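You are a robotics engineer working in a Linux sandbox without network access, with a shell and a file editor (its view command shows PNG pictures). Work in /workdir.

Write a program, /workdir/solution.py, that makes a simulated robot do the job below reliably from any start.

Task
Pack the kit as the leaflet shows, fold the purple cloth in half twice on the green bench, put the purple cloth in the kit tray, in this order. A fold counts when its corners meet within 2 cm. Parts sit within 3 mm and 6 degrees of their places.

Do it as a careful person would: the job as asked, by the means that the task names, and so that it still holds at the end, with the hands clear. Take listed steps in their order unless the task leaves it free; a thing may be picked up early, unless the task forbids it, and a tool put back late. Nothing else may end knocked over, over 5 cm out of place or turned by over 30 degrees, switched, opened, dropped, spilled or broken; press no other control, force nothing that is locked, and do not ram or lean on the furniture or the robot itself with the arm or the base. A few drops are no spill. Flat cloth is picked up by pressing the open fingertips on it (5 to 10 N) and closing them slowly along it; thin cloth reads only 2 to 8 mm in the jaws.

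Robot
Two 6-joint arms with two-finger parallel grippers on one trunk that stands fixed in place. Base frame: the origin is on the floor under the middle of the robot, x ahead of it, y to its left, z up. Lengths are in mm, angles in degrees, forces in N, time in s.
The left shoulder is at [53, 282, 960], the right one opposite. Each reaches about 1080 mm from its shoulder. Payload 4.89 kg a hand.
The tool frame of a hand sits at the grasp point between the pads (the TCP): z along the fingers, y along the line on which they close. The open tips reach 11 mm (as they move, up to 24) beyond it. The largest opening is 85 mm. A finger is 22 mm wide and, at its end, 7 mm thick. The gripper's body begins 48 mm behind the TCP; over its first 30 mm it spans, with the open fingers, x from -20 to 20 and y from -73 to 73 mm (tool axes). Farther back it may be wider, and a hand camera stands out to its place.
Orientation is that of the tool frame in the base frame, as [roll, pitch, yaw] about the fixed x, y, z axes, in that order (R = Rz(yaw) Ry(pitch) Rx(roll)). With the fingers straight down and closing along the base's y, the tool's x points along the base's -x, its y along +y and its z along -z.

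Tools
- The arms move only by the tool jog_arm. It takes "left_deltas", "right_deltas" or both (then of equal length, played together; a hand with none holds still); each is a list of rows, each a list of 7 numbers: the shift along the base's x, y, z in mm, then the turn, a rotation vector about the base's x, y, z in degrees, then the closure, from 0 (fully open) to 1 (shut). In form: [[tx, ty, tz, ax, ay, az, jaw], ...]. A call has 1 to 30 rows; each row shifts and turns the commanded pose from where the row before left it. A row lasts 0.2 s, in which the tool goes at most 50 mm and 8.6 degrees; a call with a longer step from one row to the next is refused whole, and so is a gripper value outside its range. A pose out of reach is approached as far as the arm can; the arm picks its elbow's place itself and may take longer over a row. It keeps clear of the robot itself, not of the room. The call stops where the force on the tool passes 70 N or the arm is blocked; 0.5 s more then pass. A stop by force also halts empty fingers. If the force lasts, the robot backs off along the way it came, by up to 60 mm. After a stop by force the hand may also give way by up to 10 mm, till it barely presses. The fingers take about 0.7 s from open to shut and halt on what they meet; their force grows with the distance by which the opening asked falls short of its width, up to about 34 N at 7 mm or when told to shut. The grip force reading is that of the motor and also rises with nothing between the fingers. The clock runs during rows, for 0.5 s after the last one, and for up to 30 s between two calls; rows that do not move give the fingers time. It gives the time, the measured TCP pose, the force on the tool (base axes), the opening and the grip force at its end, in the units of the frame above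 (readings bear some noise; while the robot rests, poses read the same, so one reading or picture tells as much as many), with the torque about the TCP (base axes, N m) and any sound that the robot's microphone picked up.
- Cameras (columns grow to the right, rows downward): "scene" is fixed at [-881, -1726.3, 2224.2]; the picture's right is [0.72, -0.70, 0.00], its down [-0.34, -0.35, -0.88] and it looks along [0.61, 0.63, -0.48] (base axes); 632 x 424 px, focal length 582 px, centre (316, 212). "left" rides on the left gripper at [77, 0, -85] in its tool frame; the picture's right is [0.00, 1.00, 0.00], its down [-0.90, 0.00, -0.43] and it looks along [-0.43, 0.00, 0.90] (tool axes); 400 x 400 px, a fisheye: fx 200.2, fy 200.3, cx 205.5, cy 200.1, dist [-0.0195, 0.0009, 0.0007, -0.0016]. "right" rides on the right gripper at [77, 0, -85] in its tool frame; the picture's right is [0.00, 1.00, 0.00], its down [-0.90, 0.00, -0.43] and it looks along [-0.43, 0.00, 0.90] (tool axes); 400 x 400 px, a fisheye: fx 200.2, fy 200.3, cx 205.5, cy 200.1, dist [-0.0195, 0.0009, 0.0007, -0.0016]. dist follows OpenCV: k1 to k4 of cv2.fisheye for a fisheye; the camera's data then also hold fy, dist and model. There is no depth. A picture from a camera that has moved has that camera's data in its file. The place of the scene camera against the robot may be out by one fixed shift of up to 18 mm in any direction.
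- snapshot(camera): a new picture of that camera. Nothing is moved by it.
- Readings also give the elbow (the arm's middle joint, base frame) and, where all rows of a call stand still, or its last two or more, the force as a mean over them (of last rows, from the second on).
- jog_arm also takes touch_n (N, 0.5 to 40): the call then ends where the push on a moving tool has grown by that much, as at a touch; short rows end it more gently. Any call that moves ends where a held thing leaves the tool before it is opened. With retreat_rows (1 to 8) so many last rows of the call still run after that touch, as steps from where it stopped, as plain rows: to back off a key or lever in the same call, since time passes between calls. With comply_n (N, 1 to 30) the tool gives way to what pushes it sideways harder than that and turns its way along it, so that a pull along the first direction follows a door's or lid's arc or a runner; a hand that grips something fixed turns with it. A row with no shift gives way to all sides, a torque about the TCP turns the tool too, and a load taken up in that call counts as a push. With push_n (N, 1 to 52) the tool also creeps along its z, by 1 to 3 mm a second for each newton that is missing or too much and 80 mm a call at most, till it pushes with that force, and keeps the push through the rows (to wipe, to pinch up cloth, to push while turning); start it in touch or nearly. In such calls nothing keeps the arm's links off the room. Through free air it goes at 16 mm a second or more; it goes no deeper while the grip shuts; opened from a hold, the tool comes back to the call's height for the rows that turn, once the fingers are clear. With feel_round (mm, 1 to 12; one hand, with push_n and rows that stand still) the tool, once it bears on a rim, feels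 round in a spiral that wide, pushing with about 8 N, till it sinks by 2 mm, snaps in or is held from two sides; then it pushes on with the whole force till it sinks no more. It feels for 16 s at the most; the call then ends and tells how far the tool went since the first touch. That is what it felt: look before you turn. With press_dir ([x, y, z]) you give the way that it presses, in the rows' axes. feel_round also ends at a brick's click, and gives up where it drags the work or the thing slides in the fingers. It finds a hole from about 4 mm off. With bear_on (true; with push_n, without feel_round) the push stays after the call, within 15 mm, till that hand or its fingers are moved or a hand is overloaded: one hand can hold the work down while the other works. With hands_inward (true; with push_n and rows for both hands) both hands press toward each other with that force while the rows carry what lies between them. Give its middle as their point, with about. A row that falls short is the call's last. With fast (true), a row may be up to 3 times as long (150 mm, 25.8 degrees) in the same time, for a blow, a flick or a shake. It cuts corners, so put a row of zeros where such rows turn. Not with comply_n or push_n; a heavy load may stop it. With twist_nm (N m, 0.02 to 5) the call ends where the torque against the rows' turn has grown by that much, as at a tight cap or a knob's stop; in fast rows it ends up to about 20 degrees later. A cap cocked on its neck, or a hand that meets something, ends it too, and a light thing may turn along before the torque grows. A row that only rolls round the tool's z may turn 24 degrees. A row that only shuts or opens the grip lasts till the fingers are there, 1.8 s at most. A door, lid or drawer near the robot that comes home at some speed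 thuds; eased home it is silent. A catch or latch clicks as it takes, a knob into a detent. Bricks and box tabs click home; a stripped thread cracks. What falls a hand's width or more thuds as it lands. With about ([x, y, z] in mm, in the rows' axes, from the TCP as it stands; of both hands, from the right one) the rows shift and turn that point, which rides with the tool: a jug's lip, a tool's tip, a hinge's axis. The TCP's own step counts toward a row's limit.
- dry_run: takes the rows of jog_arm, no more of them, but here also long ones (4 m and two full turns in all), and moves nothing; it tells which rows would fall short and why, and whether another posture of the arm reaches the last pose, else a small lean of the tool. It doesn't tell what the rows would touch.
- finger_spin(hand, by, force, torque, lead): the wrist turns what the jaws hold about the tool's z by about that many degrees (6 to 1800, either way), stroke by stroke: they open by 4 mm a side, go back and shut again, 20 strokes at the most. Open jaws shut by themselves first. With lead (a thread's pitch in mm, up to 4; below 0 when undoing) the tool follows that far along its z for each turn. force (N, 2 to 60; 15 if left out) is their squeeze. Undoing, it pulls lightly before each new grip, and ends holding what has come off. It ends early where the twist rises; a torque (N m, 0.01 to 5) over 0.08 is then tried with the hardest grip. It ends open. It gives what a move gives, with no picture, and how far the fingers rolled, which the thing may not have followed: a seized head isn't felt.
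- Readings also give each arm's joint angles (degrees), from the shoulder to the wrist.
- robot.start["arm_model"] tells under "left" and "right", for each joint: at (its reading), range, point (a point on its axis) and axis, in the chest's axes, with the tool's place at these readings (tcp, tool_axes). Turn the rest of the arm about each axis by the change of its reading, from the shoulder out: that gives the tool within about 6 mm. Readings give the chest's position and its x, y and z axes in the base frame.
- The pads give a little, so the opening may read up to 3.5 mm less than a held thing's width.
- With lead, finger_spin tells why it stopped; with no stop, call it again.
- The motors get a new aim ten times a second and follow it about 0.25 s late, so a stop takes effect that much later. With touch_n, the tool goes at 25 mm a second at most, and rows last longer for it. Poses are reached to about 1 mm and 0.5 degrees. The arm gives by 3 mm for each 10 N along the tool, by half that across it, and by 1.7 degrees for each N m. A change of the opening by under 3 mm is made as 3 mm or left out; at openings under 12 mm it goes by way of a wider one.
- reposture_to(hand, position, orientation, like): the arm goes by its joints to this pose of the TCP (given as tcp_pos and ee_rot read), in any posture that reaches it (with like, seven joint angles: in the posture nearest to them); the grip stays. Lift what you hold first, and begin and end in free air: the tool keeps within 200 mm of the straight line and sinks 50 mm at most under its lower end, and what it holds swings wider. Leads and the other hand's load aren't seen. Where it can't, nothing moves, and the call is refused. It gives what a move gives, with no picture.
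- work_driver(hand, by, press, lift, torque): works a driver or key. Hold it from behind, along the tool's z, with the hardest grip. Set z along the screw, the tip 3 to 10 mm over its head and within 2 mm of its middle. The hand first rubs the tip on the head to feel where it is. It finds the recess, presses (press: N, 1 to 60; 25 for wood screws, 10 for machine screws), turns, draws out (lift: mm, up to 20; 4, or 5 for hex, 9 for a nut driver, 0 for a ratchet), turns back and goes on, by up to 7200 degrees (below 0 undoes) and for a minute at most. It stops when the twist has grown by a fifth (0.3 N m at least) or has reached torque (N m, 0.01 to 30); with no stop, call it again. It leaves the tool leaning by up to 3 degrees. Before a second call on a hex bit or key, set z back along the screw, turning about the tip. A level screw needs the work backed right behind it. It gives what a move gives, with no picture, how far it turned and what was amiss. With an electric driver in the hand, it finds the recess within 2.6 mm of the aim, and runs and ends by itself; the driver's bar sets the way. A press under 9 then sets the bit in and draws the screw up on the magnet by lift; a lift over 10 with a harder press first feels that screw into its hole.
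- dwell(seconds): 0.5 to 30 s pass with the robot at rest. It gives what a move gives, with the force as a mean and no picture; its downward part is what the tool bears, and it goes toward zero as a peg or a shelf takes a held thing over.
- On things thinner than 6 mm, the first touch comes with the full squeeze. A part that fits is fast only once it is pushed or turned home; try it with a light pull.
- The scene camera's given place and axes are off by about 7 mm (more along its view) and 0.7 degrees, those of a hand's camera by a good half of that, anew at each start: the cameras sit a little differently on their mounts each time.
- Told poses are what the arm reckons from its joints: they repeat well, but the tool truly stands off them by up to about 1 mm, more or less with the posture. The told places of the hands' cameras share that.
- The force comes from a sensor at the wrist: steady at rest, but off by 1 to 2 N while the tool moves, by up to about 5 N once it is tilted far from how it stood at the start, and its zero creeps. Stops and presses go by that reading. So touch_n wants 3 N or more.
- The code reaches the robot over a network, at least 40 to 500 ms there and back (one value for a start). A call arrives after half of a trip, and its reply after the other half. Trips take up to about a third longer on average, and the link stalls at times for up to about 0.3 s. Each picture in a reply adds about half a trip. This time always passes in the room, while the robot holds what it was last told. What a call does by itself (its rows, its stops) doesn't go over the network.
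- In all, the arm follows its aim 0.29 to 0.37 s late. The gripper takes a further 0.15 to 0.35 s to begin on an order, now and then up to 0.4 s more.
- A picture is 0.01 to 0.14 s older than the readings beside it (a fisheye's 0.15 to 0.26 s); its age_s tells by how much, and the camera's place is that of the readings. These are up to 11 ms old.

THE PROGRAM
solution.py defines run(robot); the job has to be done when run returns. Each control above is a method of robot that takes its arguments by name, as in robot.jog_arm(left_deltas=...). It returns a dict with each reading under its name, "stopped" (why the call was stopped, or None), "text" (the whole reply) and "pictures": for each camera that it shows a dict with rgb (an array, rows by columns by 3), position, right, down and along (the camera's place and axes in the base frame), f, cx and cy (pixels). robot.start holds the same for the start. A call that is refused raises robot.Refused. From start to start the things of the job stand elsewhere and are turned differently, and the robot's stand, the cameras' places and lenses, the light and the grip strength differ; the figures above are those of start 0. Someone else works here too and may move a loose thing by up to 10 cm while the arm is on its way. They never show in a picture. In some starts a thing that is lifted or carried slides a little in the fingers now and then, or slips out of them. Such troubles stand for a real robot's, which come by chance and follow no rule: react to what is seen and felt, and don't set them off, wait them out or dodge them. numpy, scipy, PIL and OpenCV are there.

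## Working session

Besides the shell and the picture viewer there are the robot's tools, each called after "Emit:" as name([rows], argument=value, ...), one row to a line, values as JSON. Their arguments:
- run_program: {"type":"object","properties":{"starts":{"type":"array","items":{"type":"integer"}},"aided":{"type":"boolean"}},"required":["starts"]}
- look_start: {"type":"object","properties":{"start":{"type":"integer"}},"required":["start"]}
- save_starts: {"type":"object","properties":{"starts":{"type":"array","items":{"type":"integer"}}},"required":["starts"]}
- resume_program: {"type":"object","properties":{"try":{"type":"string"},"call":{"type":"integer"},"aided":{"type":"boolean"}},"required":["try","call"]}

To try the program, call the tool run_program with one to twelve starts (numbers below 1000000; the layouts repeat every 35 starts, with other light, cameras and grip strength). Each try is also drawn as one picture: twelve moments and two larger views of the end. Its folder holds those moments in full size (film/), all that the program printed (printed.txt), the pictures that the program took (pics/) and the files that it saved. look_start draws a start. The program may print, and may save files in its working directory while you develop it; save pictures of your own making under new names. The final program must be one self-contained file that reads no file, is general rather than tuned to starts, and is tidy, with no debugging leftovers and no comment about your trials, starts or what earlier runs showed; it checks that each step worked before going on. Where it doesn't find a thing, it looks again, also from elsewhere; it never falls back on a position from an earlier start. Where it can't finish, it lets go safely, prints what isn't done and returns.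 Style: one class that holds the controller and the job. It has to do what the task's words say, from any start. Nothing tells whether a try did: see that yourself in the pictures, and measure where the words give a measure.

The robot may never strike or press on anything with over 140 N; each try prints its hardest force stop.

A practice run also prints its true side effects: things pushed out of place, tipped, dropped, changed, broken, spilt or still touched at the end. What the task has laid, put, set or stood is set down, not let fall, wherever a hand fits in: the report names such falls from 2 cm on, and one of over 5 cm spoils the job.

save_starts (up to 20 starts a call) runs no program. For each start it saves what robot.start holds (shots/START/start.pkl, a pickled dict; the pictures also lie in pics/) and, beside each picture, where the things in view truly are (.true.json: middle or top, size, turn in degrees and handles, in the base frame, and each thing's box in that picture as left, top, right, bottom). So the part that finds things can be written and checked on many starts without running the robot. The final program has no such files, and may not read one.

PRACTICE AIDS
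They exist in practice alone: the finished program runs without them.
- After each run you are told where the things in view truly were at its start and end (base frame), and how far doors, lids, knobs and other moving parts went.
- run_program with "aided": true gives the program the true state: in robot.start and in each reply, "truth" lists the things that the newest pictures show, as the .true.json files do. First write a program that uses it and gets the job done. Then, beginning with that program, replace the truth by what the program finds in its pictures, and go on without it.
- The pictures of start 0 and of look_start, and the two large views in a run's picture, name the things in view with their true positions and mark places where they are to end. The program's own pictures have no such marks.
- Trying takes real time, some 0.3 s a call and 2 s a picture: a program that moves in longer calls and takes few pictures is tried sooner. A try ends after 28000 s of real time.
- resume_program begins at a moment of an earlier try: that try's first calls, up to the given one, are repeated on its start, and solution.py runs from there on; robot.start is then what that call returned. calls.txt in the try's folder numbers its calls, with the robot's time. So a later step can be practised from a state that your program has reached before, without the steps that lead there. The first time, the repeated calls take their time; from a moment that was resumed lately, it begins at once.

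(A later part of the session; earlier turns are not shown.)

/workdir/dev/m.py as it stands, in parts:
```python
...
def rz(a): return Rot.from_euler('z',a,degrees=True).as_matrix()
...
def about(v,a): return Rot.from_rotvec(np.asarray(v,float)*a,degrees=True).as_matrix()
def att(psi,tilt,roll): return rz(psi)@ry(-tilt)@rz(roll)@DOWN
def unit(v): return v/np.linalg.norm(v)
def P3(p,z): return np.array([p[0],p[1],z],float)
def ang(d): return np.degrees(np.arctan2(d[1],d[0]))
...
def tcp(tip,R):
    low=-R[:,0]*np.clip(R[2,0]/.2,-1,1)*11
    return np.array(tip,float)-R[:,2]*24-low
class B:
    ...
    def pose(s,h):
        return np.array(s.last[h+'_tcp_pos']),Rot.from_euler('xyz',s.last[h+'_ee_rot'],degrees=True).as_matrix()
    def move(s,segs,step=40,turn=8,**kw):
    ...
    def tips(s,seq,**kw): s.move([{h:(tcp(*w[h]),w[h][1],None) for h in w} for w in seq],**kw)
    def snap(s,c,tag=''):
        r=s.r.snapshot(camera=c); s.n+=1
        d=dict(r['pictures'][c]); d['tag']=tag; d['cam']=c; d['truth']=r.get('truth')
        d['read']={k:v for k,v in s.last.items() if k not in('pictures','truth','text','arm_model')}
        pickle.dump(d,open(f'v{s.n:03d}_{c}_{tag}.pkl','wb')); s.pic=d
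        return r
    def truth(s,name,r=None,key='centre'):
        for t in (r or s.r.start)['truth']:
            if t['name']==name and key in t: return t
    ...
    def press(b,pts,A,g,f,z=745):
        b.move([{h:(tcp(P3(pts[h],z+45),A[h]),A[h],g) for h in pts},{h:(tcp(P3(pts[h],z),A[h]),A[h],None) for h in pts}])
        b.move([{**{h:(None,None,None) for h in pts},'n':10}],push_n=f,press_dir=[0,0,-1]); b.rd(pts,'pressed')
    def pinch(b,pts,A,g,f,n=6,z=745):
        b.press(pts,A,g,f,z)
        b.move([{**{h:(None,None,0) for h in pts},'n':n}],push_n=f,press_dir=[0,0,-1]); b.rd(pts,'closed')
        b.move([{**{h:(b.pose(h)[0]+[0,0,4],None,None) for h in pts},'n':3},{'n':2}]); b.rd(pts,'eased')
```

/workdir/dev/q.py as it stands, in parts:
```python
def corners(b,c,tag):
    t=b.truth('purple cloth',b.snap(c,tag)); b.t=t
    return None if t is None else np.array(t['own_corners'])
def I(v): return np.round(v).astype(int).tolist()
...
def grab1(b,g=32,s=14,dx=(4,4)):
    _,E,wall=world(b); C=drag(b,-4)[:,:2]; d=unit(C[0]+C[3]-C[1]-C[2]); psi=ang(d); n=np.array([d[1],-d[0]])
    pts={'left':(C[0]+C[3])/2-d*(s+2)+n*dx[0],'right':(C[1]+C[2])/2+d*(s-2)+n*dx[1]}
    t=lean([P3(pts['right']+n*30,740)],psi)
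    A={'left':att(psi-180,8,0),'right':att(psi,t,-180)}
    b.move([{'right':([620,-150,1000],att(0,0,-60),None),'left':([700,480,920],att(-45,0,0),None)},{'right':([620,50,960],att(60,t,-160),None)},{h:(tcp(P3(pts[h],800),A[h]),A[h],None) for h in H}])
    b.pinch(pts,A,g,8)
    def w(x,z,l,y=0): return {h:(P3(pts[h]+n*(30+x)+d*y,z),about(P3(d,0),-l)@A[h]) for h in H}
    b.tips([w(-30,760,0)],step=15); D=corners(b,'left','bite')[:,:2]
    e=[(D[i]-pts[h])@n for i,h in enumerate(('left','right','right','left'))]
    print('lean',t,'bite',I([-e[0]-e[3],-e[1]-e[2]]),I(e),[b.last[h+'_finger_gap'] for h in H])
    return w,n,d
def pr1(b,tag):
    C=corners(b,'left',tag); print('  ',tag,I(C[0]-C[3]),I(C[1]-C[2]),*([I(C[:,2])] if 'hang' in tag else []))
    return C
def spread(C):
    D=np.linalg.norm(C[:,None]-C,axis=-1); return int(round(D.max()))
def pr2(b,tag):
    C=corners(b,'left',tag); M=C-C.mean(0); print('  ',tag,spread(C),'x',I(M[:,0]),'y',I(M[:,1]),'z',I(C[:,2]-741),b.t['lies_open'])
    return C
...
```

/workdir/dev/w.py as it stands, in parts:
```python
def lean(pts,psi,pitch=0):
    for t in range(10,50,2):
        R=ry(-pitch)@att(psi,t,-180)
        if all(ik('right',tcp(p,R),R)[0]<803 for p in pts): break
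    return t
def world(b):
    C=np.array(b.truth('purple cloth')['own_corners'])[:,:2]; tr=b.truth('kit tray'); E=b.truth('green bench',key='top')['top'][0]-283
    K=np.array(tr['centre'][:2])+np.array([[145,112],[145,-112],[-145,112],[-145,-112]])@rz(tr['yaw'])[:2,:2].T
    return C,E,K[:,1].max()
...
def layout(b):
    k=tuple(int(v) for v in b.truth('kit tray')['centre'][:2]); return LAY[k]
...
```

Emit:
run_program(starts=[16,21,22,10,14,15,1,6,19,25], aided=true)

```text
start 16: the program ran to its end; ended at 76 s after 30 calls; force stops 0; side effects: none; picture: runs/028_start16/film.png
truly, at the start (base frame, mm): kit tray middle [771.0, 57.0, 769.0], turned -93.0 degrees; short black spool middle [679.0, -389.0, 766.0], turned -165.0 degrees; short red spool middle [847.0, -363.0, 766.0], turned -14.0 degrees; short teal spool middle [888.0, -219.0, 766.0], turned 130.0 degrees; short purple spool middle [709.0, -250.0, 766.0], turned -6.0 degrees; short white spool middle [763.0, -189.0, 766.0], turned 174.0 degrees; yellow bead tube middle [875.0, -96.0, 768.0], turned 176.0 degrees; pink bead tube middle [765.0, -124.0, 768.0], turned -41.0 degrees; blue bead tube middle [656.0, -328.0, 768.0], turned 0.0 degrees; orange bead tube middle [819.0, -274.0, 768.0], turned 81.0 degrees; green bead tube middle [653.0, -129.0, 768.0], turned 29.0 degrees; purple cloth middle [777.0, 360.0, 741.0], its own corners [[657.0, 514.0, 741.0], [624.0, 256.0, 741.0], [884.0, 216.0, 741.0], [917.0, 471.0, 741.0]], 100% lying open; green bench top [875.0, 260.0, 740.0], turned -90.0 degrees; kit tray top [712.0, 60.0, 745.0], turned -93.0 degrees; class kit leaflet middle [1053.0, -100.0, 873.0], turned -90.0 degrees
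truly, at the end (base frame, mm): kit tray middle [771.0, 57.0, 769.0], turned -93.0 degrees; short black spool middle [679.0, -389.0, 766.0], turned -165.0 degrees; short red spool middle [847.0, -363.0, 766.0], turned -14.0 degrees; short teal spool middle [888.0, -219.0, 766.0], turned 130.0 degrees; short purple spool middle [709.0, -250.0, 766.0], turned -6.0 degrees; short white spool middle [763.0, -189.0, 766.0], turned 174.0 degrees; yellow bead tube middle [875.0, -96.0, 768.0], turned 176.0 degrees; pink bead tube middle [765.0, -124.0, 768.0], turned -41.0 degrees; blue bead tube middle [656.0, -328.0, 768.0], turned 0.0 degrees; orange bead tube middle [819.0, -274.0, 768.0], turned 81.0 degrees; green bead tube middle [653.0, -129.0, 768.0], turned 29.0 degrees; purple cloth middle [717.0, 367.0, 753.0], its own corners [[787.0, 406.0, 743.0], [773.0, 425.0, 741.0], [809.0, 387.0, 741.0], [782.0, 393.0, 742.0]], 25% lying open; green bench top [875.0, 260.0, 740.0], turned -90.0 degrees; kit tray top [712.0, 60.0, 745.0], turned -93.0 degrees
lean 18 bite [8, -1] [-114, -113, 114, 106] [1.7, 1.7]
   f1 [6, 6, -1] [-13, 16, 0]
   g,f,bias,inn 85 9 0 20 bite2 N,F [-5, -3] [74, -79, -68, 65] 2.7
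   f2 52 x [-1, -15, 21, -6] y [3, 22, -16, -10] z [2, 0, 0, 1] 0.25

start 21: the program ran to its end; ended at 123 s after 45 calls; force stops 0; side effects: none; picture: runs/028_start21/film.png
truly, at the start (base frame, mm): kit tray middle [772.0, 56.0, 769.0], turned -94.0 degrees; short black spool middle [687.0, -272.0, 766.0], turned 71.0 degrees; short red spool middle [807.0, -346.0, 766.0], turned 11.0 degrees; short teal spool middle [834.0, -208.0, 766.0], turned 9.0 degrees; short purple spool middle [638.0, -180.0, 766.0], turned 80.0 degrees; short white spool middle [645.0, -344.0, 766.0], turned -116.0 degrees; yellow bead tube middle [753.0, -266.0, 768.0], turned -42.0 degrees; pink bead tube middle [795.0, -103.0, 768.0], turned -164.0 degrees; blue bead tube middle [888.0, -270.0, 768.0], turned 97.0 degrees; orange bead tube middle [848.0, -114.0, 768.0], turned 116.0 degrees; green bead tube middle [749.0, -113.0, 768.0], turned 20.0 degrees; purple cloth middle [789.0, 372.0, 741.0], its own corners [[635.0, 491.0, 741.0], [666.0, 233.0, 741.0], [929.0, 259.0, 741.0], [898.0, 516.0, 741.0]], 100% lying open; green bench top [875.0, 260.0, 740.0], turned -90.0 degrees; kit tray top [713.0, 61.0, 745.0], turned -94.0 degrees
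truly, at the end (base frame, mm): kit tray middle [772.0, 56.0, 769.0], turned -94.0 degrees; short black spool middle [687.0, -272.0, 766.0], turned 71.0 degrees; short red spool middle [807.0, -346.0, 766.0], turned 11.0 degrees; short teal spool middle [834.0, -208.0, 766.0], turned 9.0 degrees; short purple spool middle [638.0, -180.0, 766.0], turned 80.0 degrees; short white spool middle [645.0, -344.0, 766.0], turned -116.0 degrees; yellow bead tube middle [753.0, -266.0, 768.0], turned -42.0 degrees; pink bead tube middle [795.0, -103.0, 768.0], turned -164.0 degrees; blue bead tube middle [888.0, -270.0, 768.0], turned 97.0 degrees; orange bead tube middle [848.0, -114.0, 768.0], turned 116.0 degrees; green bead tube middle [749.0, -113.0, 768.0], turned 20.0 degrees; purple cloth middle [712.0, 80.0, 755.0], its own corners [[783.0, 129.0, 749.0], [794.0, 118.0, 746.0], [786.0, 124.0, 747.0], [759.0, 133.0, 753.0]], 23% lying open; green bench top [875.0, 260.0, 740.0], turned -90.0 degrees; kit tray top [713.0, 61.0, 745.0], turned -94.0 degrees; class kit leaflet middle [1053.0, -100.0, 873.0], turned -90.0 degrees
lean 18 bite [5, 0] [-111, -112, 112, 106] [2.0, 1.6]
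   f1 [4, 5, -1] [5, 4, 0]
   g,f,bias,inn 85 9 0 35 bite2 N,F [0, -3] [69, -69, -71, 67] 3.1
   f2 21 x [2, 10, -2, -9] y [4, -5, -3, 3] z [2, 0, 0, 3] 0.25
   carry 60 10 55 size [130, 107] gap 3.5
   got 37 x [6, 14, 2, -22] y [4, -4, 0, 2] z [4, 0, 1, 8] 0.18
   hang3 40 x [2, 14, 7, -24] y [5, -2, -5, 1] z [72, 81, 73, 68] 0.11
   laid3 39 x [3, 13, 5, -22] y [3, -8, -2, 7] z [8, 5, 6, 12] 0.19
   f3 39 x [2, 14, 6, -22] y [3, -8, -2, 7] z [8, 5, 6, 12] 0.23
   in tray [-1, 19] 776.0

start 22: the program ran to its end; ended at 109 s after 45 calls; force stops 0; side effects: none; picture: runs/028_start22/film.png
truly, at the start (base frame, mm): kit tray middle [789.0, 42.0, 769.0], turned -92.0 degrees; short black spool middle [701.0, -171.0, 766.0], turned -118.0 degrees; short red spool middle [790.0, -185.0, 766.0], turned -44.0 degrees; short teal spool middle [885.0, -313.0, 766.0], turned 133.0 degrees; short purple spool middle [740.0, -249.0, 766.0], turned 4.0 degrees; short white spool middle [827.0, -249.0, 766.0], turned 83.0 degrees; yellow bead tube middle [772.0, -314.0, 768.0], turned -156.0 degrees; pink bead tube middle [708.0, -324.0, 768.0], turned -134.0 degrees; blue bead tube middle [913.0, -121.0, 768.0], turned 41.0 degrees; orange bead tube middle [800.0, -116.0, 768.0], turned -177.0 degrees; green bead tube middle [888.0, -185.0, 768.0], turned -43.0 degrees; purple cloth middle [814.0, 339.0, 741.0], its own corners [[677.0, 478.0, 741.0], [675.0, 218.0, 741.0], [938.0, 209.0, 741.0], [942.0, 468.0, 741.0]], 100% lying open; green bench top [875.0, 260.0, 740.0], turned -90.0 degrees; kit tray top [730.0, 44.0, 745.0], turned -92.0 degrees
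truly, at the end (base frame, mm): kit tray middle [789.0, 42.0, 769.0], turned -92.0 degrees; short black spool middle [701.0, -171.0, 766.0], turned -118.0 degrees; short red spool middle [790.0, -185.0, 766.0], turned -44.0 degrees; short teal spool middle [885.0, -313.0, 766.0], turned 133.0 degrees; short purple spool middle [740.0, -249.0, 766.0], turned 4.0 degrees; short white spool middle [827.0, -249.0, 766.0], turned 83.0 degrees; yellow bead tube middle [772.0, -314.0, 768.0], turned -156.0 degrees; pink bead tube middle [708.0, -324.0, 768.0], turned -134.0 degrees; blue bead tube middle [913.0, -121.0, 768.0], turned 41.0 degrees; orange bead tube middle [800.0, -116.0, 768.0], turned -177.0 degrees; green bead tube middle [888.0, -185.0, 768.0], turned -43.0 degrees; purple cloth middle [733.0, 71.0, 755.0], its own corners [[799.0, 127.0, 747.0], [807.0, 113.0, 748.0], [813.0, 105.0, 760.0], [795.0, 115.0, 750.0]], 24% lying open; green bench top [875.0, 260.0, 740.0], turned -90.0 degrees; kit tray top [730.0, 44.0, 745.0], turned -92.0 degrees; class kit leaflet middle [1053.0, -100.0, 873.0], turned -90.0 degrees
lean 16 bite [10, 3] [-118, -115, 112, 108] [2.0, 1.6]
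   f1 [4, 5, -1] [2, 3, 0]
   g,f,bias,inn 85 9 0 50 bite2 N,F [6, 3] [77, -71, -71, 74] 3.2
   f2 19 x [-2, 7, 6, -10] y [9, -6, -7, 3] z [0, 0, 0, 2] 0.26
   carry 60 10 35 size [124, 106] gap 3.6
   got 17 x [0, 6, 4, -10] y [10, -6, -6, 1] z [0, 1, 0, 2] 0.21
   hang3 40 x [-3, 4, 13, -13] y [5, -6, -15, 15] z [65, 80, 79, 82] 0.11
   laid3 32 x [-4, 3, 9, -9] y [13, -2, -12, 1] z [7, 9, 22, 10] 0.21
   f3 29 x [-4, 4, 10, -8] y [12, -2, -10, 0] z [6, 7, 19, 9] 0.24
   in tray [3, 27] 778.0

start 10: the program ran to its end; ended at 76 s after 30 calls; force stops 0; side effects: none; picture: runs/028_start10/film.png
truly, at the start (base frame, mm): kit tray middle [791.0, 38.0, 769.0], turned -93.0 degrees; short black spool middle [895.0, -338.0, 766.0], turned 108.0 degrees; short red spool middle [867.0, -175.0, 766.0], turned 143.0 degrees; short teal spool middle [695.0, -344.0, 766.0], turned 77.0 degrees; short purple spool middle [648.0, -268.0, 766.0], turned 132.0 degrees; short white spool middle [841.0, -240.0, 766.0], turned 33.0 degrees; yellow bead tube middle [751.0, -342.0, 768.0], turned 59.0 degrees; pink bead tube middle [799.0, -136.0, 768.0], turned 101.0 degrees; blue bead tube middle [728.0, -138.0, 768.0], turned -158.0 degrees; orange bead tube middle [622.0, -151.0, 768.0], turned 170.0 degrees; green bead tube middle [780.0, -206.0, 768.0], turned 111.0 degrees; purple cloth middle [824.0, 363.0, 741.0], its own corners [[697.0, 511.0, 741.0], [677.0, 252.0, 741.0], [939.0, 225.0, 741.0], [960.0, 484.0, 741.0]], 100% lying open; green bench top [875.0, 260.0, 740.0], turned -90.0 degrees; kit tray top [732.0, 41.0, 745.0], turned -93.0 degrees
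truly, at the end (base frame, mm): kit tray middle [791.0, 38.0, 769.0], turned -93.0 degrees; short black spool middle [895.0, -338.0, 766.0], turned 108.0 degrees; short red spool middle [867.0, -175.0, 766.0], turned 143.0 degrees; short white spool middle [841.0, -240.0, 766.0], turned 33.0 degrees; yellow bead tube middle [751.0, -342.0, 768.0], turned 59.0 degrees; pink bead tube middle [799.0, -136.0, 768.0], turned 101.0 degrees; blue bead tube middle [728.0, -138.0, 768.0], turned -158.0 degrees; orange bead tube middle [622.0, -151.0, 768.0], turned 170.0 degrees; green bead tube middle [780.0, -206.0, 768.0], turned 111.0 degrees; purple cloth middle [696.0, 329.0, 749.0], its own corners [[762.0, 395.0, 741.0], [738.0, 408.0, 741.0], [754.0, 369.0, 744.0], [758.0, 383.0, 743.0]], 28% lying open; green bench top [875.0, 260.0, 740.0], turned -90.0 degrees; kit tray top [732.0, 41.0, 745.0], turned -93.0 degrees
lean 14 bite [9, 1] [-117, -114, 113, 108] [1.7, 1.7]
   f1 [4, 6, -1] [4, 3, 0]
   g,f,bias,inn 85 9 0 62 bite2 N,F [-8, -13] [92, -99, -96, 83] 2.6
   f2 42 x [9, -15, 1, 5] y [6, 19, -20, -6] z [0, 0, 3, 2] 0.28

start 14: the program ran to its end; ended at 101 s after 45 calls; force stops 0; side effects: none; picture: runs/028_start14/film.png
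truly, at the start (base frame, mm): kit tray middle [772.0, 44.0, 769.0], turned -100.0 degrees; short black spool middle [847.0, -203.0, 766.0], turned 176.0 degrees; short red spool middle [694.0, -265.0, 766.0], turned 50.0 degrees; short teal spool middle [904.0, -302.0, 766.0], turned -45.0 degrees; short purple spool middle [842.0, -143.0, 766.0], turned -133.0 degrees; short white spool middle [654.0, -327.0, 766.0], turned 8.0 degrees; yellow bead tube middle [749.0, -264.0, 768.0], turned 109.0 degrees; pink bead tube middle [798.0, -281.0, 768.0], turned -26.0 degrees; blue bead tube middle [760.0, -161.0, 768.0], turned -152.0 degrees; orange bead tube middle [675.0, -194.0, 768.0], turned 180.0 degrees; green bead tube middle [748.0, -218.0, 768.0], turned -75.0 degrees; purple cloth middle [783.0, 332.0, 741.0], its own corners [[637.0, 463.0, 741.0], [650.0, 203.0, 741.0], [914.0, 210.0, 741.0], [902.0, 470.0, 741.0]], 100% lying open; green bench top [875.0, 260.0, 740.0], turned -90.0 degrees; kit tray top [714.0, 54.0, 745.0], turned -100.0 degrees
truly, at the end (base frame, mm): kit tray middle [772.0, 44.0, 769.0], turned -100.0 degrees; short black spool middle [847.0, -203.0, 766.0], turned 176.0 degrees; short red spool middle [694.0, -265.0, 766.0], turned 50.0 degrees; short teal spool middle [904.0, -302.0, 766.0], turned -45.0 degrees; short purple spool middle [842.0, -143.0, 766.0], turned -133.0 degrees; short white spool middle [654.0, -327.0, 766.0], turned 8.0 degrees; yellow bead tube middle [749.0, -264.0, 768.0], turned 109.0 degrees; pink bead tube middle [798.0, -281.0, 768.0], turned -26.0 degrees; blue bead tube middle [760.0, -161.0, 768.0], turned -152.0 degrees; orange bead tube middle [675.0, -194.0, 768.0], turned 180.0 degrees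; green bead tube middle [748.0, -218.0, 768.0], turned -75.0 degrees; purple cloth middle [714.0, 78.0, 754.0], its own corners [[792.0, 133.0, 754.0], [780.0, 107.0, 756.0], [772.0, 117.0, 746.0], [791.0, 121.0, 756.0]], 25% lying open; green bench top [875.0, 260.0, 740.0], turned -90.0 degrees; kit tray top [714.0, 54.0, 745.0], turned -100.0 degrees; class kit leaflet middle [1053.0, -100.0, 873.0], turned -90.0 degrees
lean 18 bite [7, 2] [-114, -114, 112, 107] [1.9, 1.6]
   f1 [2, 6, -1] [-1, 5, 0]
   g,f,bias,inn 85 9 -2 20 bite2 N,F [17, 5] [94, -77, -79, 84] 9.6
   f2 21 x [8, -4, -10, 6] y [6, -2, -2, -2] z [0, 0, 0, 2] 0.27
   carry 50 15 55 size [130, 106] gap 5.8
   got 22 x [8, -3, -11, 6] y [7, -2, -5, 0] z [0, 0, 0, 1] 0.21
   hang3 31 x [7, -2, -15, 9] y [2, -6, -8, 12] z [48, 62, 61, 63] 0.1
   laid3 29 x [8, -4, -12, 8] y [13, -13, -2, 1] z [14, 15, 6, 17] 0.22
   f3 29 x [8, -4, -12, 7] y [14, -12, -2, 2] z [13, 15, 5, 15] 0.25
   in tray [0, 24] 774.0

start 15: the program ran to its end; ended at 77 s after 30 calls; force stops 0; side effects: none; picture: runs/028_start15/film.png
truly, at the start (base frame, mm): kit tray middle [786.0, 93.0, 769.0], turned -96.0 degrees; short black spool middle [821.0, -85.0, 766.0], turned -88.0 degrees; short red spool middle [838.0, -143.0, 766.0], turned -128.0 degrees; short teal spool middle [864.0, -218.0, 766.0], turned -126.0 degrees; short purple spool middle [752.0, -92.0, 766.0], turned 22.0 degrees; short white spool middle [763.0, -200.0, 766.0], turned -75.0 degrees; yellow bead tube middle [888.0, -75.0, 768.0], turned -151.0 degrees; pink bead tube middle [704.0, -178.0, 768.0], turned 28.0 degrees; blue bead tube middle [669.0, -292.0, 768.0], turned 60.0 degrees; orange bead tube middle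 [683.0, -82.0, 768.0], turned 161.0 degrees; green bead tube middle [795.0, -254.0, 768.0], turned 145.0 degrees; purple cloth middle [808.0, 392.0, 741.0], its own corners [[674.0, 534.0, 741.0], [666.0, 274.0, 741.0], [929.0, 259.0, 741.0], [938.0, 517.0, 741.0]], 100% lying open; green bench top [875.0, 310.0, 740.0], turned -90.0 degrees; kit tray top [727.0, 99.0, 745.0], turned -96.0 degrees; class kit leaflet middle [1053.0, -50.0, 873.0], turned -90.0 degrees
truly, at the end (base frame, mm): kit tray middle [786.0, 93.0, 769.0], turned -96.0 degrees; short black spool middle [821.0, -85.0, 766.0], turned -88.0 degrees; short red spool middle [838.0, -143.0, 766.0], turned -128.0 degrees; short teal spool middle [864.0, -218.0, 766.0], turned -126.0 degrees; short purple spool middle [752.0, -92.0, 766.0], turned 22.0 degrees; short white spool middle [763.0, -200.0, 766.0], turned -75.0 degrees; yellow bead tube middle [888.0, -75.0, 768.0], turned -151.0 degrees; pink bead tube middle [704.0, -178.0, 768.0], turned 28.0 degrees; orange bead tube middle [683.0, -82.0, 768.0], turned 161.0 degrees; green bead tube middle [795.0, -254.0, 768.0], turned 145.0 degrees; purple cloth middle [710.0, 393.0, 752.0], its own corners [[768.0, 449.0, 741.0], [773.0, 362.0, 741.0], [797.0, 416.0, 741.0], [785.0, 429.0, 741.0]], 28% lying open; green bench top [875.0, 310.0, 740.0], turned -90.0 degrees; kit tray top [727.0, 99.0, 745.0], turned -96.0 degrees
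lean 28 bite [8, 10] [-115, -115, 105, 107] [2.1, 1.8]
   f1 [-1, 10, 0] [8, 7, 1]
   g,f,bias,inn 85 9 -2 35 bite2 N,F [11, -5] [95, -84, -90, 85] 8.4
   f2 87 x [-13, -8, 16, 4] y [35, -52, 2, 15] z [0, 0, 0, 0] 0.28

start 1: the program ran to its end; ended at 104 s after 45 calls; force stops 0; side effects: none; picture: runs/028_start1/film.png
truly, at the start (base frame, mm): kit tray middle [843.0, 102.0, 769.0], turned -89.0 degrees; short black spool middle [767.0, -217.0, 766.0], turned 97.0 degrees; short red spool middle [715.0, -76.0, 766.0], turned 35.0 degrees; short teal spool middle [851.0, -225.0, 766.0], turned 170.0 degrees; short purple spool middle [852.0, -59.0, 766.0], turned -93.0 degrees; short white spool middle [896.0, -139.0, 766.0], turned 13.0 degrees; yellow bead tube middle [943.0, -86.0, 768.0], turned 76.0 degrees; pink bead tube middle [680.0, -253.0, 768.0], turned -59.0 degrees; blue bead tube middle [693.0, -130.0, 768.0], turned -16.0 degrees; orange bead tube middle [941.0, -188.0, 768.0], turned -2.0 degrees; green bead tube middle [706.0, -196.0, 768.0], turned -98.0 degrees; purple cloth middle [845.0, 407.0, 741.0], its own corners [[691.0, 527.0, 741.0], [721.0, 269.0, 742.0], [984.0, 294.0, 741.0], [955.0, 551.0, 741.0]], 100% lying open; green bench top [925.0, 310.0, 740.0], turned -90.0 degrees; kit tray top [784.0, 101.0, 745.0], turned -89.0 degrees
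truly, at the end (base frame, mm): kit tray middle [843.0, 102.0, 769.0], turned -89.0 degrees; short black spool middle [767.0, -217.0, 766.0], turned 97.0 degrees; short red spool middle [715.0, -76.0, 766.0], turned 35.0 degrees; short teal spool middle [851.0, -225.0, 766.0], turned 170.0 degrees; short purple spool middle [852.0, -59.0, 766.0], turned -93.0 degrees; short white spool middle [896.0, -139.0, 766.0], turned 13.0 degrees; yellow bead tube middle [943.0, -86.0, 768.0], turned 76.0 degrees; pink bead tube middle [680.0, -253.0, 768.0], turned -59.0 degrees; blue bead tube middle [693.0, -130.0, 768.0], turned -16.0 degrees; orange bead tube middle [941.0, -188.0, 768.0], turned -2.0 degrees; green bead tube middle [706.0, -196.0, 768.0], turned -98.0 degrees; purple cloth middle [787.0, 111.0, 755.0], its own corners [[844.0, 175.0, 746.0], [854.0, 161.0, 749.0], [864.0, 143.0, 747.0], [838.0, 166.0, 749.0]], 25% lying open; green bench top [925.0, 310.0, 740.0], turned -90.0 degrees; kit tray top [784.0, 101.0, 745.0], turned -89.0 degrees; class kit leaflet middle [1103.0, -50.0, 873.0], turned -90.0 degrees
   pressed t6 |z 754.0 g 80.3 gf 1 Fz 3.9
lean 48 bite [10, 10] [-117, -123, 113, 107] [2.0, 1.5]
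   f1 [3, 7, -1] [-3, 7, 0]
   g,f,bias,inn 85 9 -2 50 bite2 N,F [4, -10] [88, -83, -89, 79] 4.8
   f2 14 x [-2, -4, 8, -2] y [7, 2, -4, -4] z [1, 0, 0, 3] 0.24
   carry 44 35 55 size [124, 120] gap 8.4
   got 13 x [-1, -3, 8, -4] y [6, 1, -3, -5] z [1, 0, 0, 3] 0.19
   hang3 30 x [0, 1, 7, -8] y [9, -1, -16, 7] z [62, 68, 64, 75] 0.11
   laid3 38 x [-6, 4, 14, -12] y [14, 0, -18, 5] z [5, 8, 6, 8] 0.19
   f3 38 x [-6, 4, 14, -12] y [14, 0, -18, 5] z [5, 8, 6, 8] 0.25
   in tray [3, 10] 788.0

start 6: the program ran to its end; ended at 114 s after 45 calls; force stops 0; side effects: none; picture: runs/028_start6/film.png
truly, at the start (base frame, mm): kit tray middle [830.0, 59.0, 769.0], turned -89.0 degrees; short black spool middle [931.0, -146.0, 766.0], turned 156.0 degrees; short red spool middle [837.0, -202.0, 766.0], turned 90.0 degrees; short teal spool middle [833.0, -123.0, 766.0], turned -69.0 degrees; short purple spool middle [706.0, -272.0, 766.0], turned 120.0 degrees; short white spool middle [929.0, -294.0, 766.0], turned -123.0 degrees; yellow bead tube middle [694.0, -192.0, 768.0], turned 175.0 degrees; pink bead tube middle [945.0, -220.0, 768.0], turned -1.0 degrees; blue bead tube middle [753.0, -367.0, 768.0], turned 132.0 degrees; orange bead tube middle [704.0, -147.0, 768.0], turned 87.0 degrees; green bead tube middle [764.0, -269.0, 768.0], turned -136.0 degrees; purple cloth middle [851.0, 364.0, 741.0], its own corners [[701.0, 489.0, 741.0], [724.0, 231.0, 741.0], [986.0, 245.0, 741.0], [966.0, 504.0, 741.0]], 100% lying open; green bench top [925.0, 260.0, 740.0], turned -90.0 degrees; kit tray top [771.0, 58.0, 745.0], turned -89.0 degrees
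truly, at the end (base frame, mm): kit tray middle [830.0, 59.0, 769.0], turned -89.0 degrees; short black spool middle [931.0, -146.0, 766.0], turned 156.0 degrees; short red spool middle [837.0, -202.0, 766.0], turned 90.0 degrees; short teal spool middle [833.0, -123.0, 766.0], turned -69.0 degrees; short purple spool middle [706.0, -272.0, 766.0], turned 120.0 degrees; short white spool middle [929.0, -294.0, 766.0], turned -123.0 degrees; yellow bead tube middle [694.0, -192.0, 768.0], turned 175.0 degrees; pink bead tube middle [945.0, -220.0, 768.0], turned -1.0 degrees; blue bead tube middle [753.0, -367.0, 768.0], turned 132.0 degrees; orange bead tube middle [704.0, -147.0, 768.0], turned 87.0 degrees; green bead tube middle [764.0, -269.0, 768.0], turned -136.0 degrees; purple cloth middle [780.0, 69.0, 756.0], its own corners [[851.0, 109.0, 763.0], [850.0, 133.0, 746.0], [848.0, 112.0, 746.0], [847.0, 100.0, 756.0]], 24% lying open; green bench top [925.0, 260.0, 740.0], turned -90.0 degrees; kit tray top [771.0, 58.0, 745.0], turned -89.0 degrees; class kit leaflet middle [1103.0, -100.0, 873.0], turned -90.0 degrees
lean 34 bite [8, 4] [-116, -114, 110, 108] [1.7, 1.7]
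   f1 [4, 9, -1] [2, 8, 0]
   g,f,bias,inn 85 9 -2 62 bite2 N,F [-13, -17] [92, -105, -99, 82] 2.9
   f2 32 x [7, -7, 0, 1] y [0, 19, -6, -12] z [0, 3, 0, 2] 0.27
   carry 60 10 55 size [116, 120] gap 4.3
   got 37 x [6, -4, 0, -2] y [-4, 22, -2, -15] z [1, 4, 0, 2] 0.23
   hang3 34 x [5, 3, 0, -8] y [0, 3, -9, 5] z [84, 64, 78, 96] 0.1
   laid3 34 x [2, 2, 0, -4] y [-4, 18, -1, -14] z [22, 5, 5, 15] 0.2
   f3 35 x [2, 1, -1, -2] y [-4, 20, -2, -14] z [22, 5, 5, 15] 0.24
   in tray [9, 11] 787.0

start 19: the program ran to its end; ended at 107 s after 45 calls; force stops 0; side effects: none; picture: runs/028_start19/film.png
truly, at the start (base frame, mm): kit tray middle [794.0, 153.0, 769.0], turned -89.0 degrees; short black spool middle [906.0, -82.0, 766.0], turned -172.0 degrees; short red spool middle [666.0, -83.0, 766.0], turned 117.0 degrees; short teal spool middle [812.0, -11.0, 766.0], turned -9.0 degrees; short purple spool middle [735.0, -158.0, 766.0], turned 8.0 degrees; short white spool middle [835.0, -136.0, 766.0], turned 156.0 degrees; yellow bead tube middle [717.0, -101.0, 768.0], turned 90.0 degrees; pink bead tube middle [649.0, -212.0, 768.0], turned -147.0 degrees; blue bead tube middle [745.0, -23.0, 768.0], turned -159.0 degrees; orange bead tube middle [877.0, -223.0, 768.0], turned 124.0 degrees; green bead tube middle [896.0, -8.0, 768.0], turned -170.0 degrees; purple cloth middle [820.0, 468.0, 741.0], its own corners [[729.0, 640.0, 741.0], [651.0, 392.0, 741.0], [900.0, 307.0, 741.0], [979.0, 555.0, 741.0]], 100% lying open; green bench top [875.0, 360.0, 740.0], turned -90.0 degrees; kit tray top [735.0, 152.0, 745.0], turned -89.0 degrees
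truly, at the end (base frame, mm): kit tray middle [794.0, 153.0, 769.0], turned -89.0 degrees; short black spool middle [906.0, -82.0, 766.0], turned -172.0 degrees; short red spool middle [666.0, -83.0, 766.0], turned 117.0 degrees; short teal spool middle [812.0, -11.0, 766.0], turned -9.0 degrees; short purple spool middle [735.0, -158.0, 766.0], turned 8.0 degrees; short white spool middle [835.0, -136.0, 766.0], turned 156.0 degrees; yellow bead tube middle [717.0, -101.0, 768.0], turned 90.0 degrees; pink bead tube middle [649.0, -212.0, 768.0], turned -147.0 degrees; blue bead tube middle [745.0, -23.0, 768.0], turned -159.0 degrees; orange bead tube middle [877.0, -223.0, 768.0], turned 124.0 degrees; green bead tube middle [896.0, -8.0, 768.0], turned -170.0 degrees; purple cloth middle [729.0, 171.0, 755.0], its own corners [[804.0, 235.0, 746.0], [778.0, 231.0, 746.0], [787.0, 196.0, 746.0], [804.0, 223.0, 746.0]], 27% lying open; green bench top [875.0, 360.0, 740.0], turned -90.0 degrees; kit tray top [735.0, 152.0, 745.0], turned -89.0 degrees; class kit leaflet middle [1053.0, 0.0, 873.0], turned -90.0 degrees
lean 46 bite [6, -2] [-112, -110, 112, 106] [2.1, 2.1]
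   f1 [-2, 5, 0] [2, 4, 0]
   g,f,bias,inn 85 9 0 28 bite2 N,F [15, -7] [83, -68, -75, 67] 2.7
   f2 15 x [6, -8, -2, 6] y [6, 0, -6, -2] z [1, 0, 0, 2] 0.26
   carry 40 8 55 size [126, 115] gap 2.7
   got 19 x [4, -9, -3, 7] y [6, 3, -2, -7] z [0, 0, 0, 1] 0.23
   hang3 24 x [4, -8, 2, 2] y [7, -2, -11, 7] z [58, 59, 59, 75] 0.1
   laid3 42 x [11, -14, -7, 10] y [13, 11, -25, 2] z [5, 5, 5, 5] 0.24
   f3 43 x [11, -15, -6, 11] y [14, 10, -25, 2] z [5, 5, 5, 5] 0.27
   in tray [-6, 19] 777.0

start 25: the program ran to its end; ended at 129 s after 45 calls; force stops 0; side effects: none; picture: runs/028_start25/film.png
truly, at the start (base frame, mm): kit tray middle [821.0, 39.0, 769.0], turned -92.0 degrees; short black spool middle [845.0, -254.0, 766.0], turned 76.0 degrees; short red spool middle [821.0, -130.0, 766.0], turned 60.0 degrees; short teal spool middle [925.0, -278.0, 766.0], turned 150.0 degrees; short purple spool middle [829.0, -193.0, 766.0], turned -101.0 degrees; short white spool middle [766.0, -347.0, 766.0], turned -102.0 degrees; yellow bead tube middle [710.0, -299.0, 768.0], turned 76.0 degrees; pink bead tube middle [741.0, -187.0, 768.0], turned 136.0 degrees; blue bead tube middle [758.0, -289.0, 768.0], turned 88.0 degrees; orange bead tube middle [758.0, -125.0, 768.0], turned -109.0 degrees; green bead tube middle [838.0, -311.0, 768.0], turned 94.0 degrees; purple cloth middle [806.0, 372.0, 741.0], its own corners [[666.0, 508.0, 741.0], [669.0, 247.0, 741.0], [933.0, 244.0, 741.0], [931.0, 503.0, 741.0]], 100% lying open; green bench top [925.0, 260.0, 740.0], turned -90.0 degrees; kit tray top [762.0, 41.0, 745.0], turned -92.0 degrees
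truly, at the end (base frame, mm): kit tray middle [821.0, 39.0, 769.0], turned -92.0 degrees; short black spool middle [845.0, -254.0, 766.0], turned 76.0 degrees; short red spool middle [821.0, -130.0, 766.0], turned 60.0 degrees; short teal spool middle [925.0, -278.0, 766.0], turned 150.0 degrees; short purple spool middle [829.0, -193.0, 766.0], turned -101.0 degrees; short white spool middle [766.0, -347.0, 766.0], turned -102.0 degrees; yellow bead tube middle [710.0, -299.0, 768.0], turned 76.0 degrees; pink bead tube middle [741.0, -187.0, 768.0], turned 136.0 degrees; blue bead tube middle [758.0, -289.0, 768.0], turned 88.0 degrees; orange bead tube middle [758.0, -125.0, 768.0], turned -109.0 degrees; green bead tube middle [838.0, -311.0, 768.0], turned 94.0 degrees; purple cloth middle [765.0, 56.0, 754.0], its own corners [[836.0, 106.0, 748.0], [840.0, 98.0, 746.0], [844.0, 92.0, 746.0], [829.0, 98.0, 749.0]], 24% lying open; green bench top [925.0, 260.0, 740.0], turned -90.0 degrees; kit tray top [762.0, 41.0, 745.0], turned -92.0 degrees; class kit leaflet middle [1087.0, -81.0, 873.0], turned -89.0 degrees
lean 30 bite [9, 3] [-116, -116, 113, 107] [1.6, 1.6]
   f1 [3, 4, -1] [1, 3, 0]
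   g,f,bias,inn 85 9 0 45 bite2 N,F [-4, -7] [75, -80, -76, 69] 2.7
   f2 13 x [1, 0, 5, -5] y [6, 0, -6, -1] z [1, 0, 0, 2] 0.24
   carry 70 20 45 size [126, 111] gap 3.1
   got 27 x [3, 1, 5, -8] y [7, 3, -1, -10] z [1, 0, 0, 19] 0.18
   hang3 24 x [0, 4, 2, -8] y [6, -3, -12, 8] z [68, 73, 69, 78] 0.11
   laid3 17 x [-1, 2, 7, -8] y [8, 0, -6, -2] z [8, 7, 8, 9] 0.18
   f3 16 x [-1, 3, 7, -8] y [8, 0, -6, 0] z [7, 5, 5, 8] 0.24
   in tray [3, 15] 777.0
```

```bash
cd /workdir; cat >> dev/q.py <<'E'
def lay2(b,w,n,hang,x0,run,rel=16):
    u=116-hang
    b.tips([w(-20,min(800,741+hang*.6),8),w(x0,741+hang+25,20)],step=15)
    x=x0-run; r=hang-28-12
    b.tips([w(x0,741+hang+10,20),w(x,741+hang-28,32),w(x-r+12,772,45),w(x-r-8,752,45)],step=10)
    b.move([{**{h:(None,None,rel) for h in H},'n':2}])
    b.move([{h:(b.pose(h)[0]+P3(-n*(25+u*.7),6+u*.5),None,None) for h in H},{h:(b.pose(h)[0]+P3(-n*(40+u*.7),60),None,None) for h in H}],step=15)
def park(b,xy):
    b.move([{'left':(P3(xy,890),att(0,0,0),85),'right':([600,-50,950],att(60,20,-180),None)}])
def spin(b,C,sg):
    h='left'; _,E,wall=world(b); C=C[:,:2]; d=unit(C[0]+C[3]-C[1]-C[2]); n=np.array([d[1],-d[0]]); p=C.mean(0)-n*58
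    a0=0 if sg<0 else -90
    b.press({h:p},{h:att(a0+ang(n),0,0)},80,7,z=739); z=b.pose(h)[0][2]
    b.move([{h:([E+135,wall+160,z],att(a0+sg*24,0,0),None)},{h:([E+135,wall+140,z],att(a0+sg*70,0,0),None)},{h:([E+135,wall+82,z],att(a0+sg*90,0,0),None)}],step=12,turn=4,push_n=7,press_dir=[0,0,-1])
    b.move([{h:([E+135,wall+82,800],None,None)},{h:([E+150,wall+82,890],att(0,0,0),85)}])
    return pr1(b,'spun')
def fold2h(b,C,sg,g,bias,s=18,ll=20):
    _,E,wall=world(b); C=C[:,:2]; n=unit(C[0]+C[3]-C[1]-C[2])*-sg; d=np.array([-n[1],n[0]]); psi=ang(d); m=C.mean(0)+n*bias*-sg
    pts={'left':m+d*98,'right':m+d*s} if sg<0 else {'left':m-d*s,'right':m-d*98}
    t=max(20,lean([P3(pts['right']+n*45,740)],psi))
    A={'left':att(psi-180,ll,0),'right':att(psi,t,-180)}
    b.move([{'left':(P3(pts['left']+d*80,900),att(-60,10,0),None)},{h:(tcp(P3(pts[h],820),A[h]),A[h],None) for h in H}])
    b.pinch(pts,A,g,9,n=12,z=741)
    def w(x,z,l,y=0): return {h:(P3(pts[h]+n*(30+x)+d*y,z),about(P3(d,0),-l)@A[h]) for h in H}
    b.tips([w(-30,760,0)],step=15); D=corners(b,'left','bite2')[:,:2]; e=(D-m)@n*-sg-bias
    print('   sg,g,bias,s,lean',sg,g,bias,s,t,'bite2',I([e[0]+e[1],e[3]+e[2]]),I(e),[b.last[h+'_finger_gap'] for h in H])
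    lay2(b,w,n,133-g/2,15,85,20); park(b,[E+120,m[1]-sg*60]); return pr2(b,'f2')
def carry2(b,C,sg,g,way,a=14,s=22,f=9):
    h='left'; k=C[:,:2].mean(0); K=np.array(b.t['corners'])[:,:2]; mid=K.mean(0)
    ix,iy=np.array([-1.,0]),np.array([0,-sg*1.]); v,o=(iy,ix) if way=='y' else (ix,iy); a0=0 if way=='y' else -90
    p=k+v*(a+g/2+3)+o*s; A=att(a0,0,0)
    b.pinch({h:p},{h:A},g,f,n=12,z=745); print('   carry',g,way,a,s,'size',I(np.ptp(K,axis=0)),'gap',b.last[h+'_finger_gap']); pr2(b,'got')
    t=b.truth('kit tray',b.snap('scene','s'),key='top'); yaw=(t['yaw']+180)%180-90; c=np.array(t['top'][:2]); R=rz(yaw)[:2,:2]
    b.tips([{h:(P3(p,800),A)},{h:(P3(p,880),A)}],step=12); pr2(b,'hang3')
    A=att(a0+yaw,0,0); q=c+R@(p-mid); v=R@v; o=R@o; z=(1 if way=='y' else .3)
    b.tips([{h:(P3(q+v*x*z+o*y,zz),A)} for x,y,zz in ((40,12,880),(40,12,820),(15,5,780),(0,0,754))],step=10); pr2(b,'laid3')
    b.move([{h:(None,None,None),'n':5}],push_n=5,press_dir=[0,0,-1])
    b.move([{h:(None,None,g),'n':14}],push_n=5,press_dir=[0,0,-1]); q=b.pose(h)[0]
    b.move([{h:(q+[0,0,40],None,None)},{h:(P3(c+[30,0],880),att(0,0,0),85)}],step=20); pr2(b,'f3'); print('   in tray',I((np.array(b.t['centre'][:2])-c)),b.t['top_z'])
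def fold1b(b,g,dx):
    w,n,d=grab1(b,g=g,dx=dx); _,E,wall=world(b)
    lay2(b,w,n,132-g/2,10,65,16); park(b,[E+110,wall+145]); return pr1(b,'f1')
E
sed -i "s/    b.pinch(pts,A,g,8)$/    b.pinch(pts,A,g,8,n=6 if g<50 else 12,z=745 if g<50 else 739)/" dev/q.py
cat > dev/c19.py <<'E'
def run(robot):
    b=B(robot); k=layout(b); h='left'
    g1,sg,g,bias,gc,way={16:(32,-1,85,0,60,'y'),21:(32,-1,60,0,60,'x'),22:(32,1,85,-3,44,'y'),10:(32,1,60,-3,44,'x'),14:(60,-1,85,0,80,'y'),15:(85,-1,60,0,80,'x'),1:(32,-1,85,0,44,'y'),6:(60,1,85,-3,60,'y')}[k]
    C=fold1b(b,g1,(6.5,-2) if g1==32 else (3,0)); C=spin(b,C,sg); C=fold2h(b,C,sg,g,bias)
    if spread(C)<35: carry2(b,C,sg,gc,way)
E
cat dev/m.py dev/w.py dev/q.py dev/c19.py > solution.py
```

```text
(no output)
```

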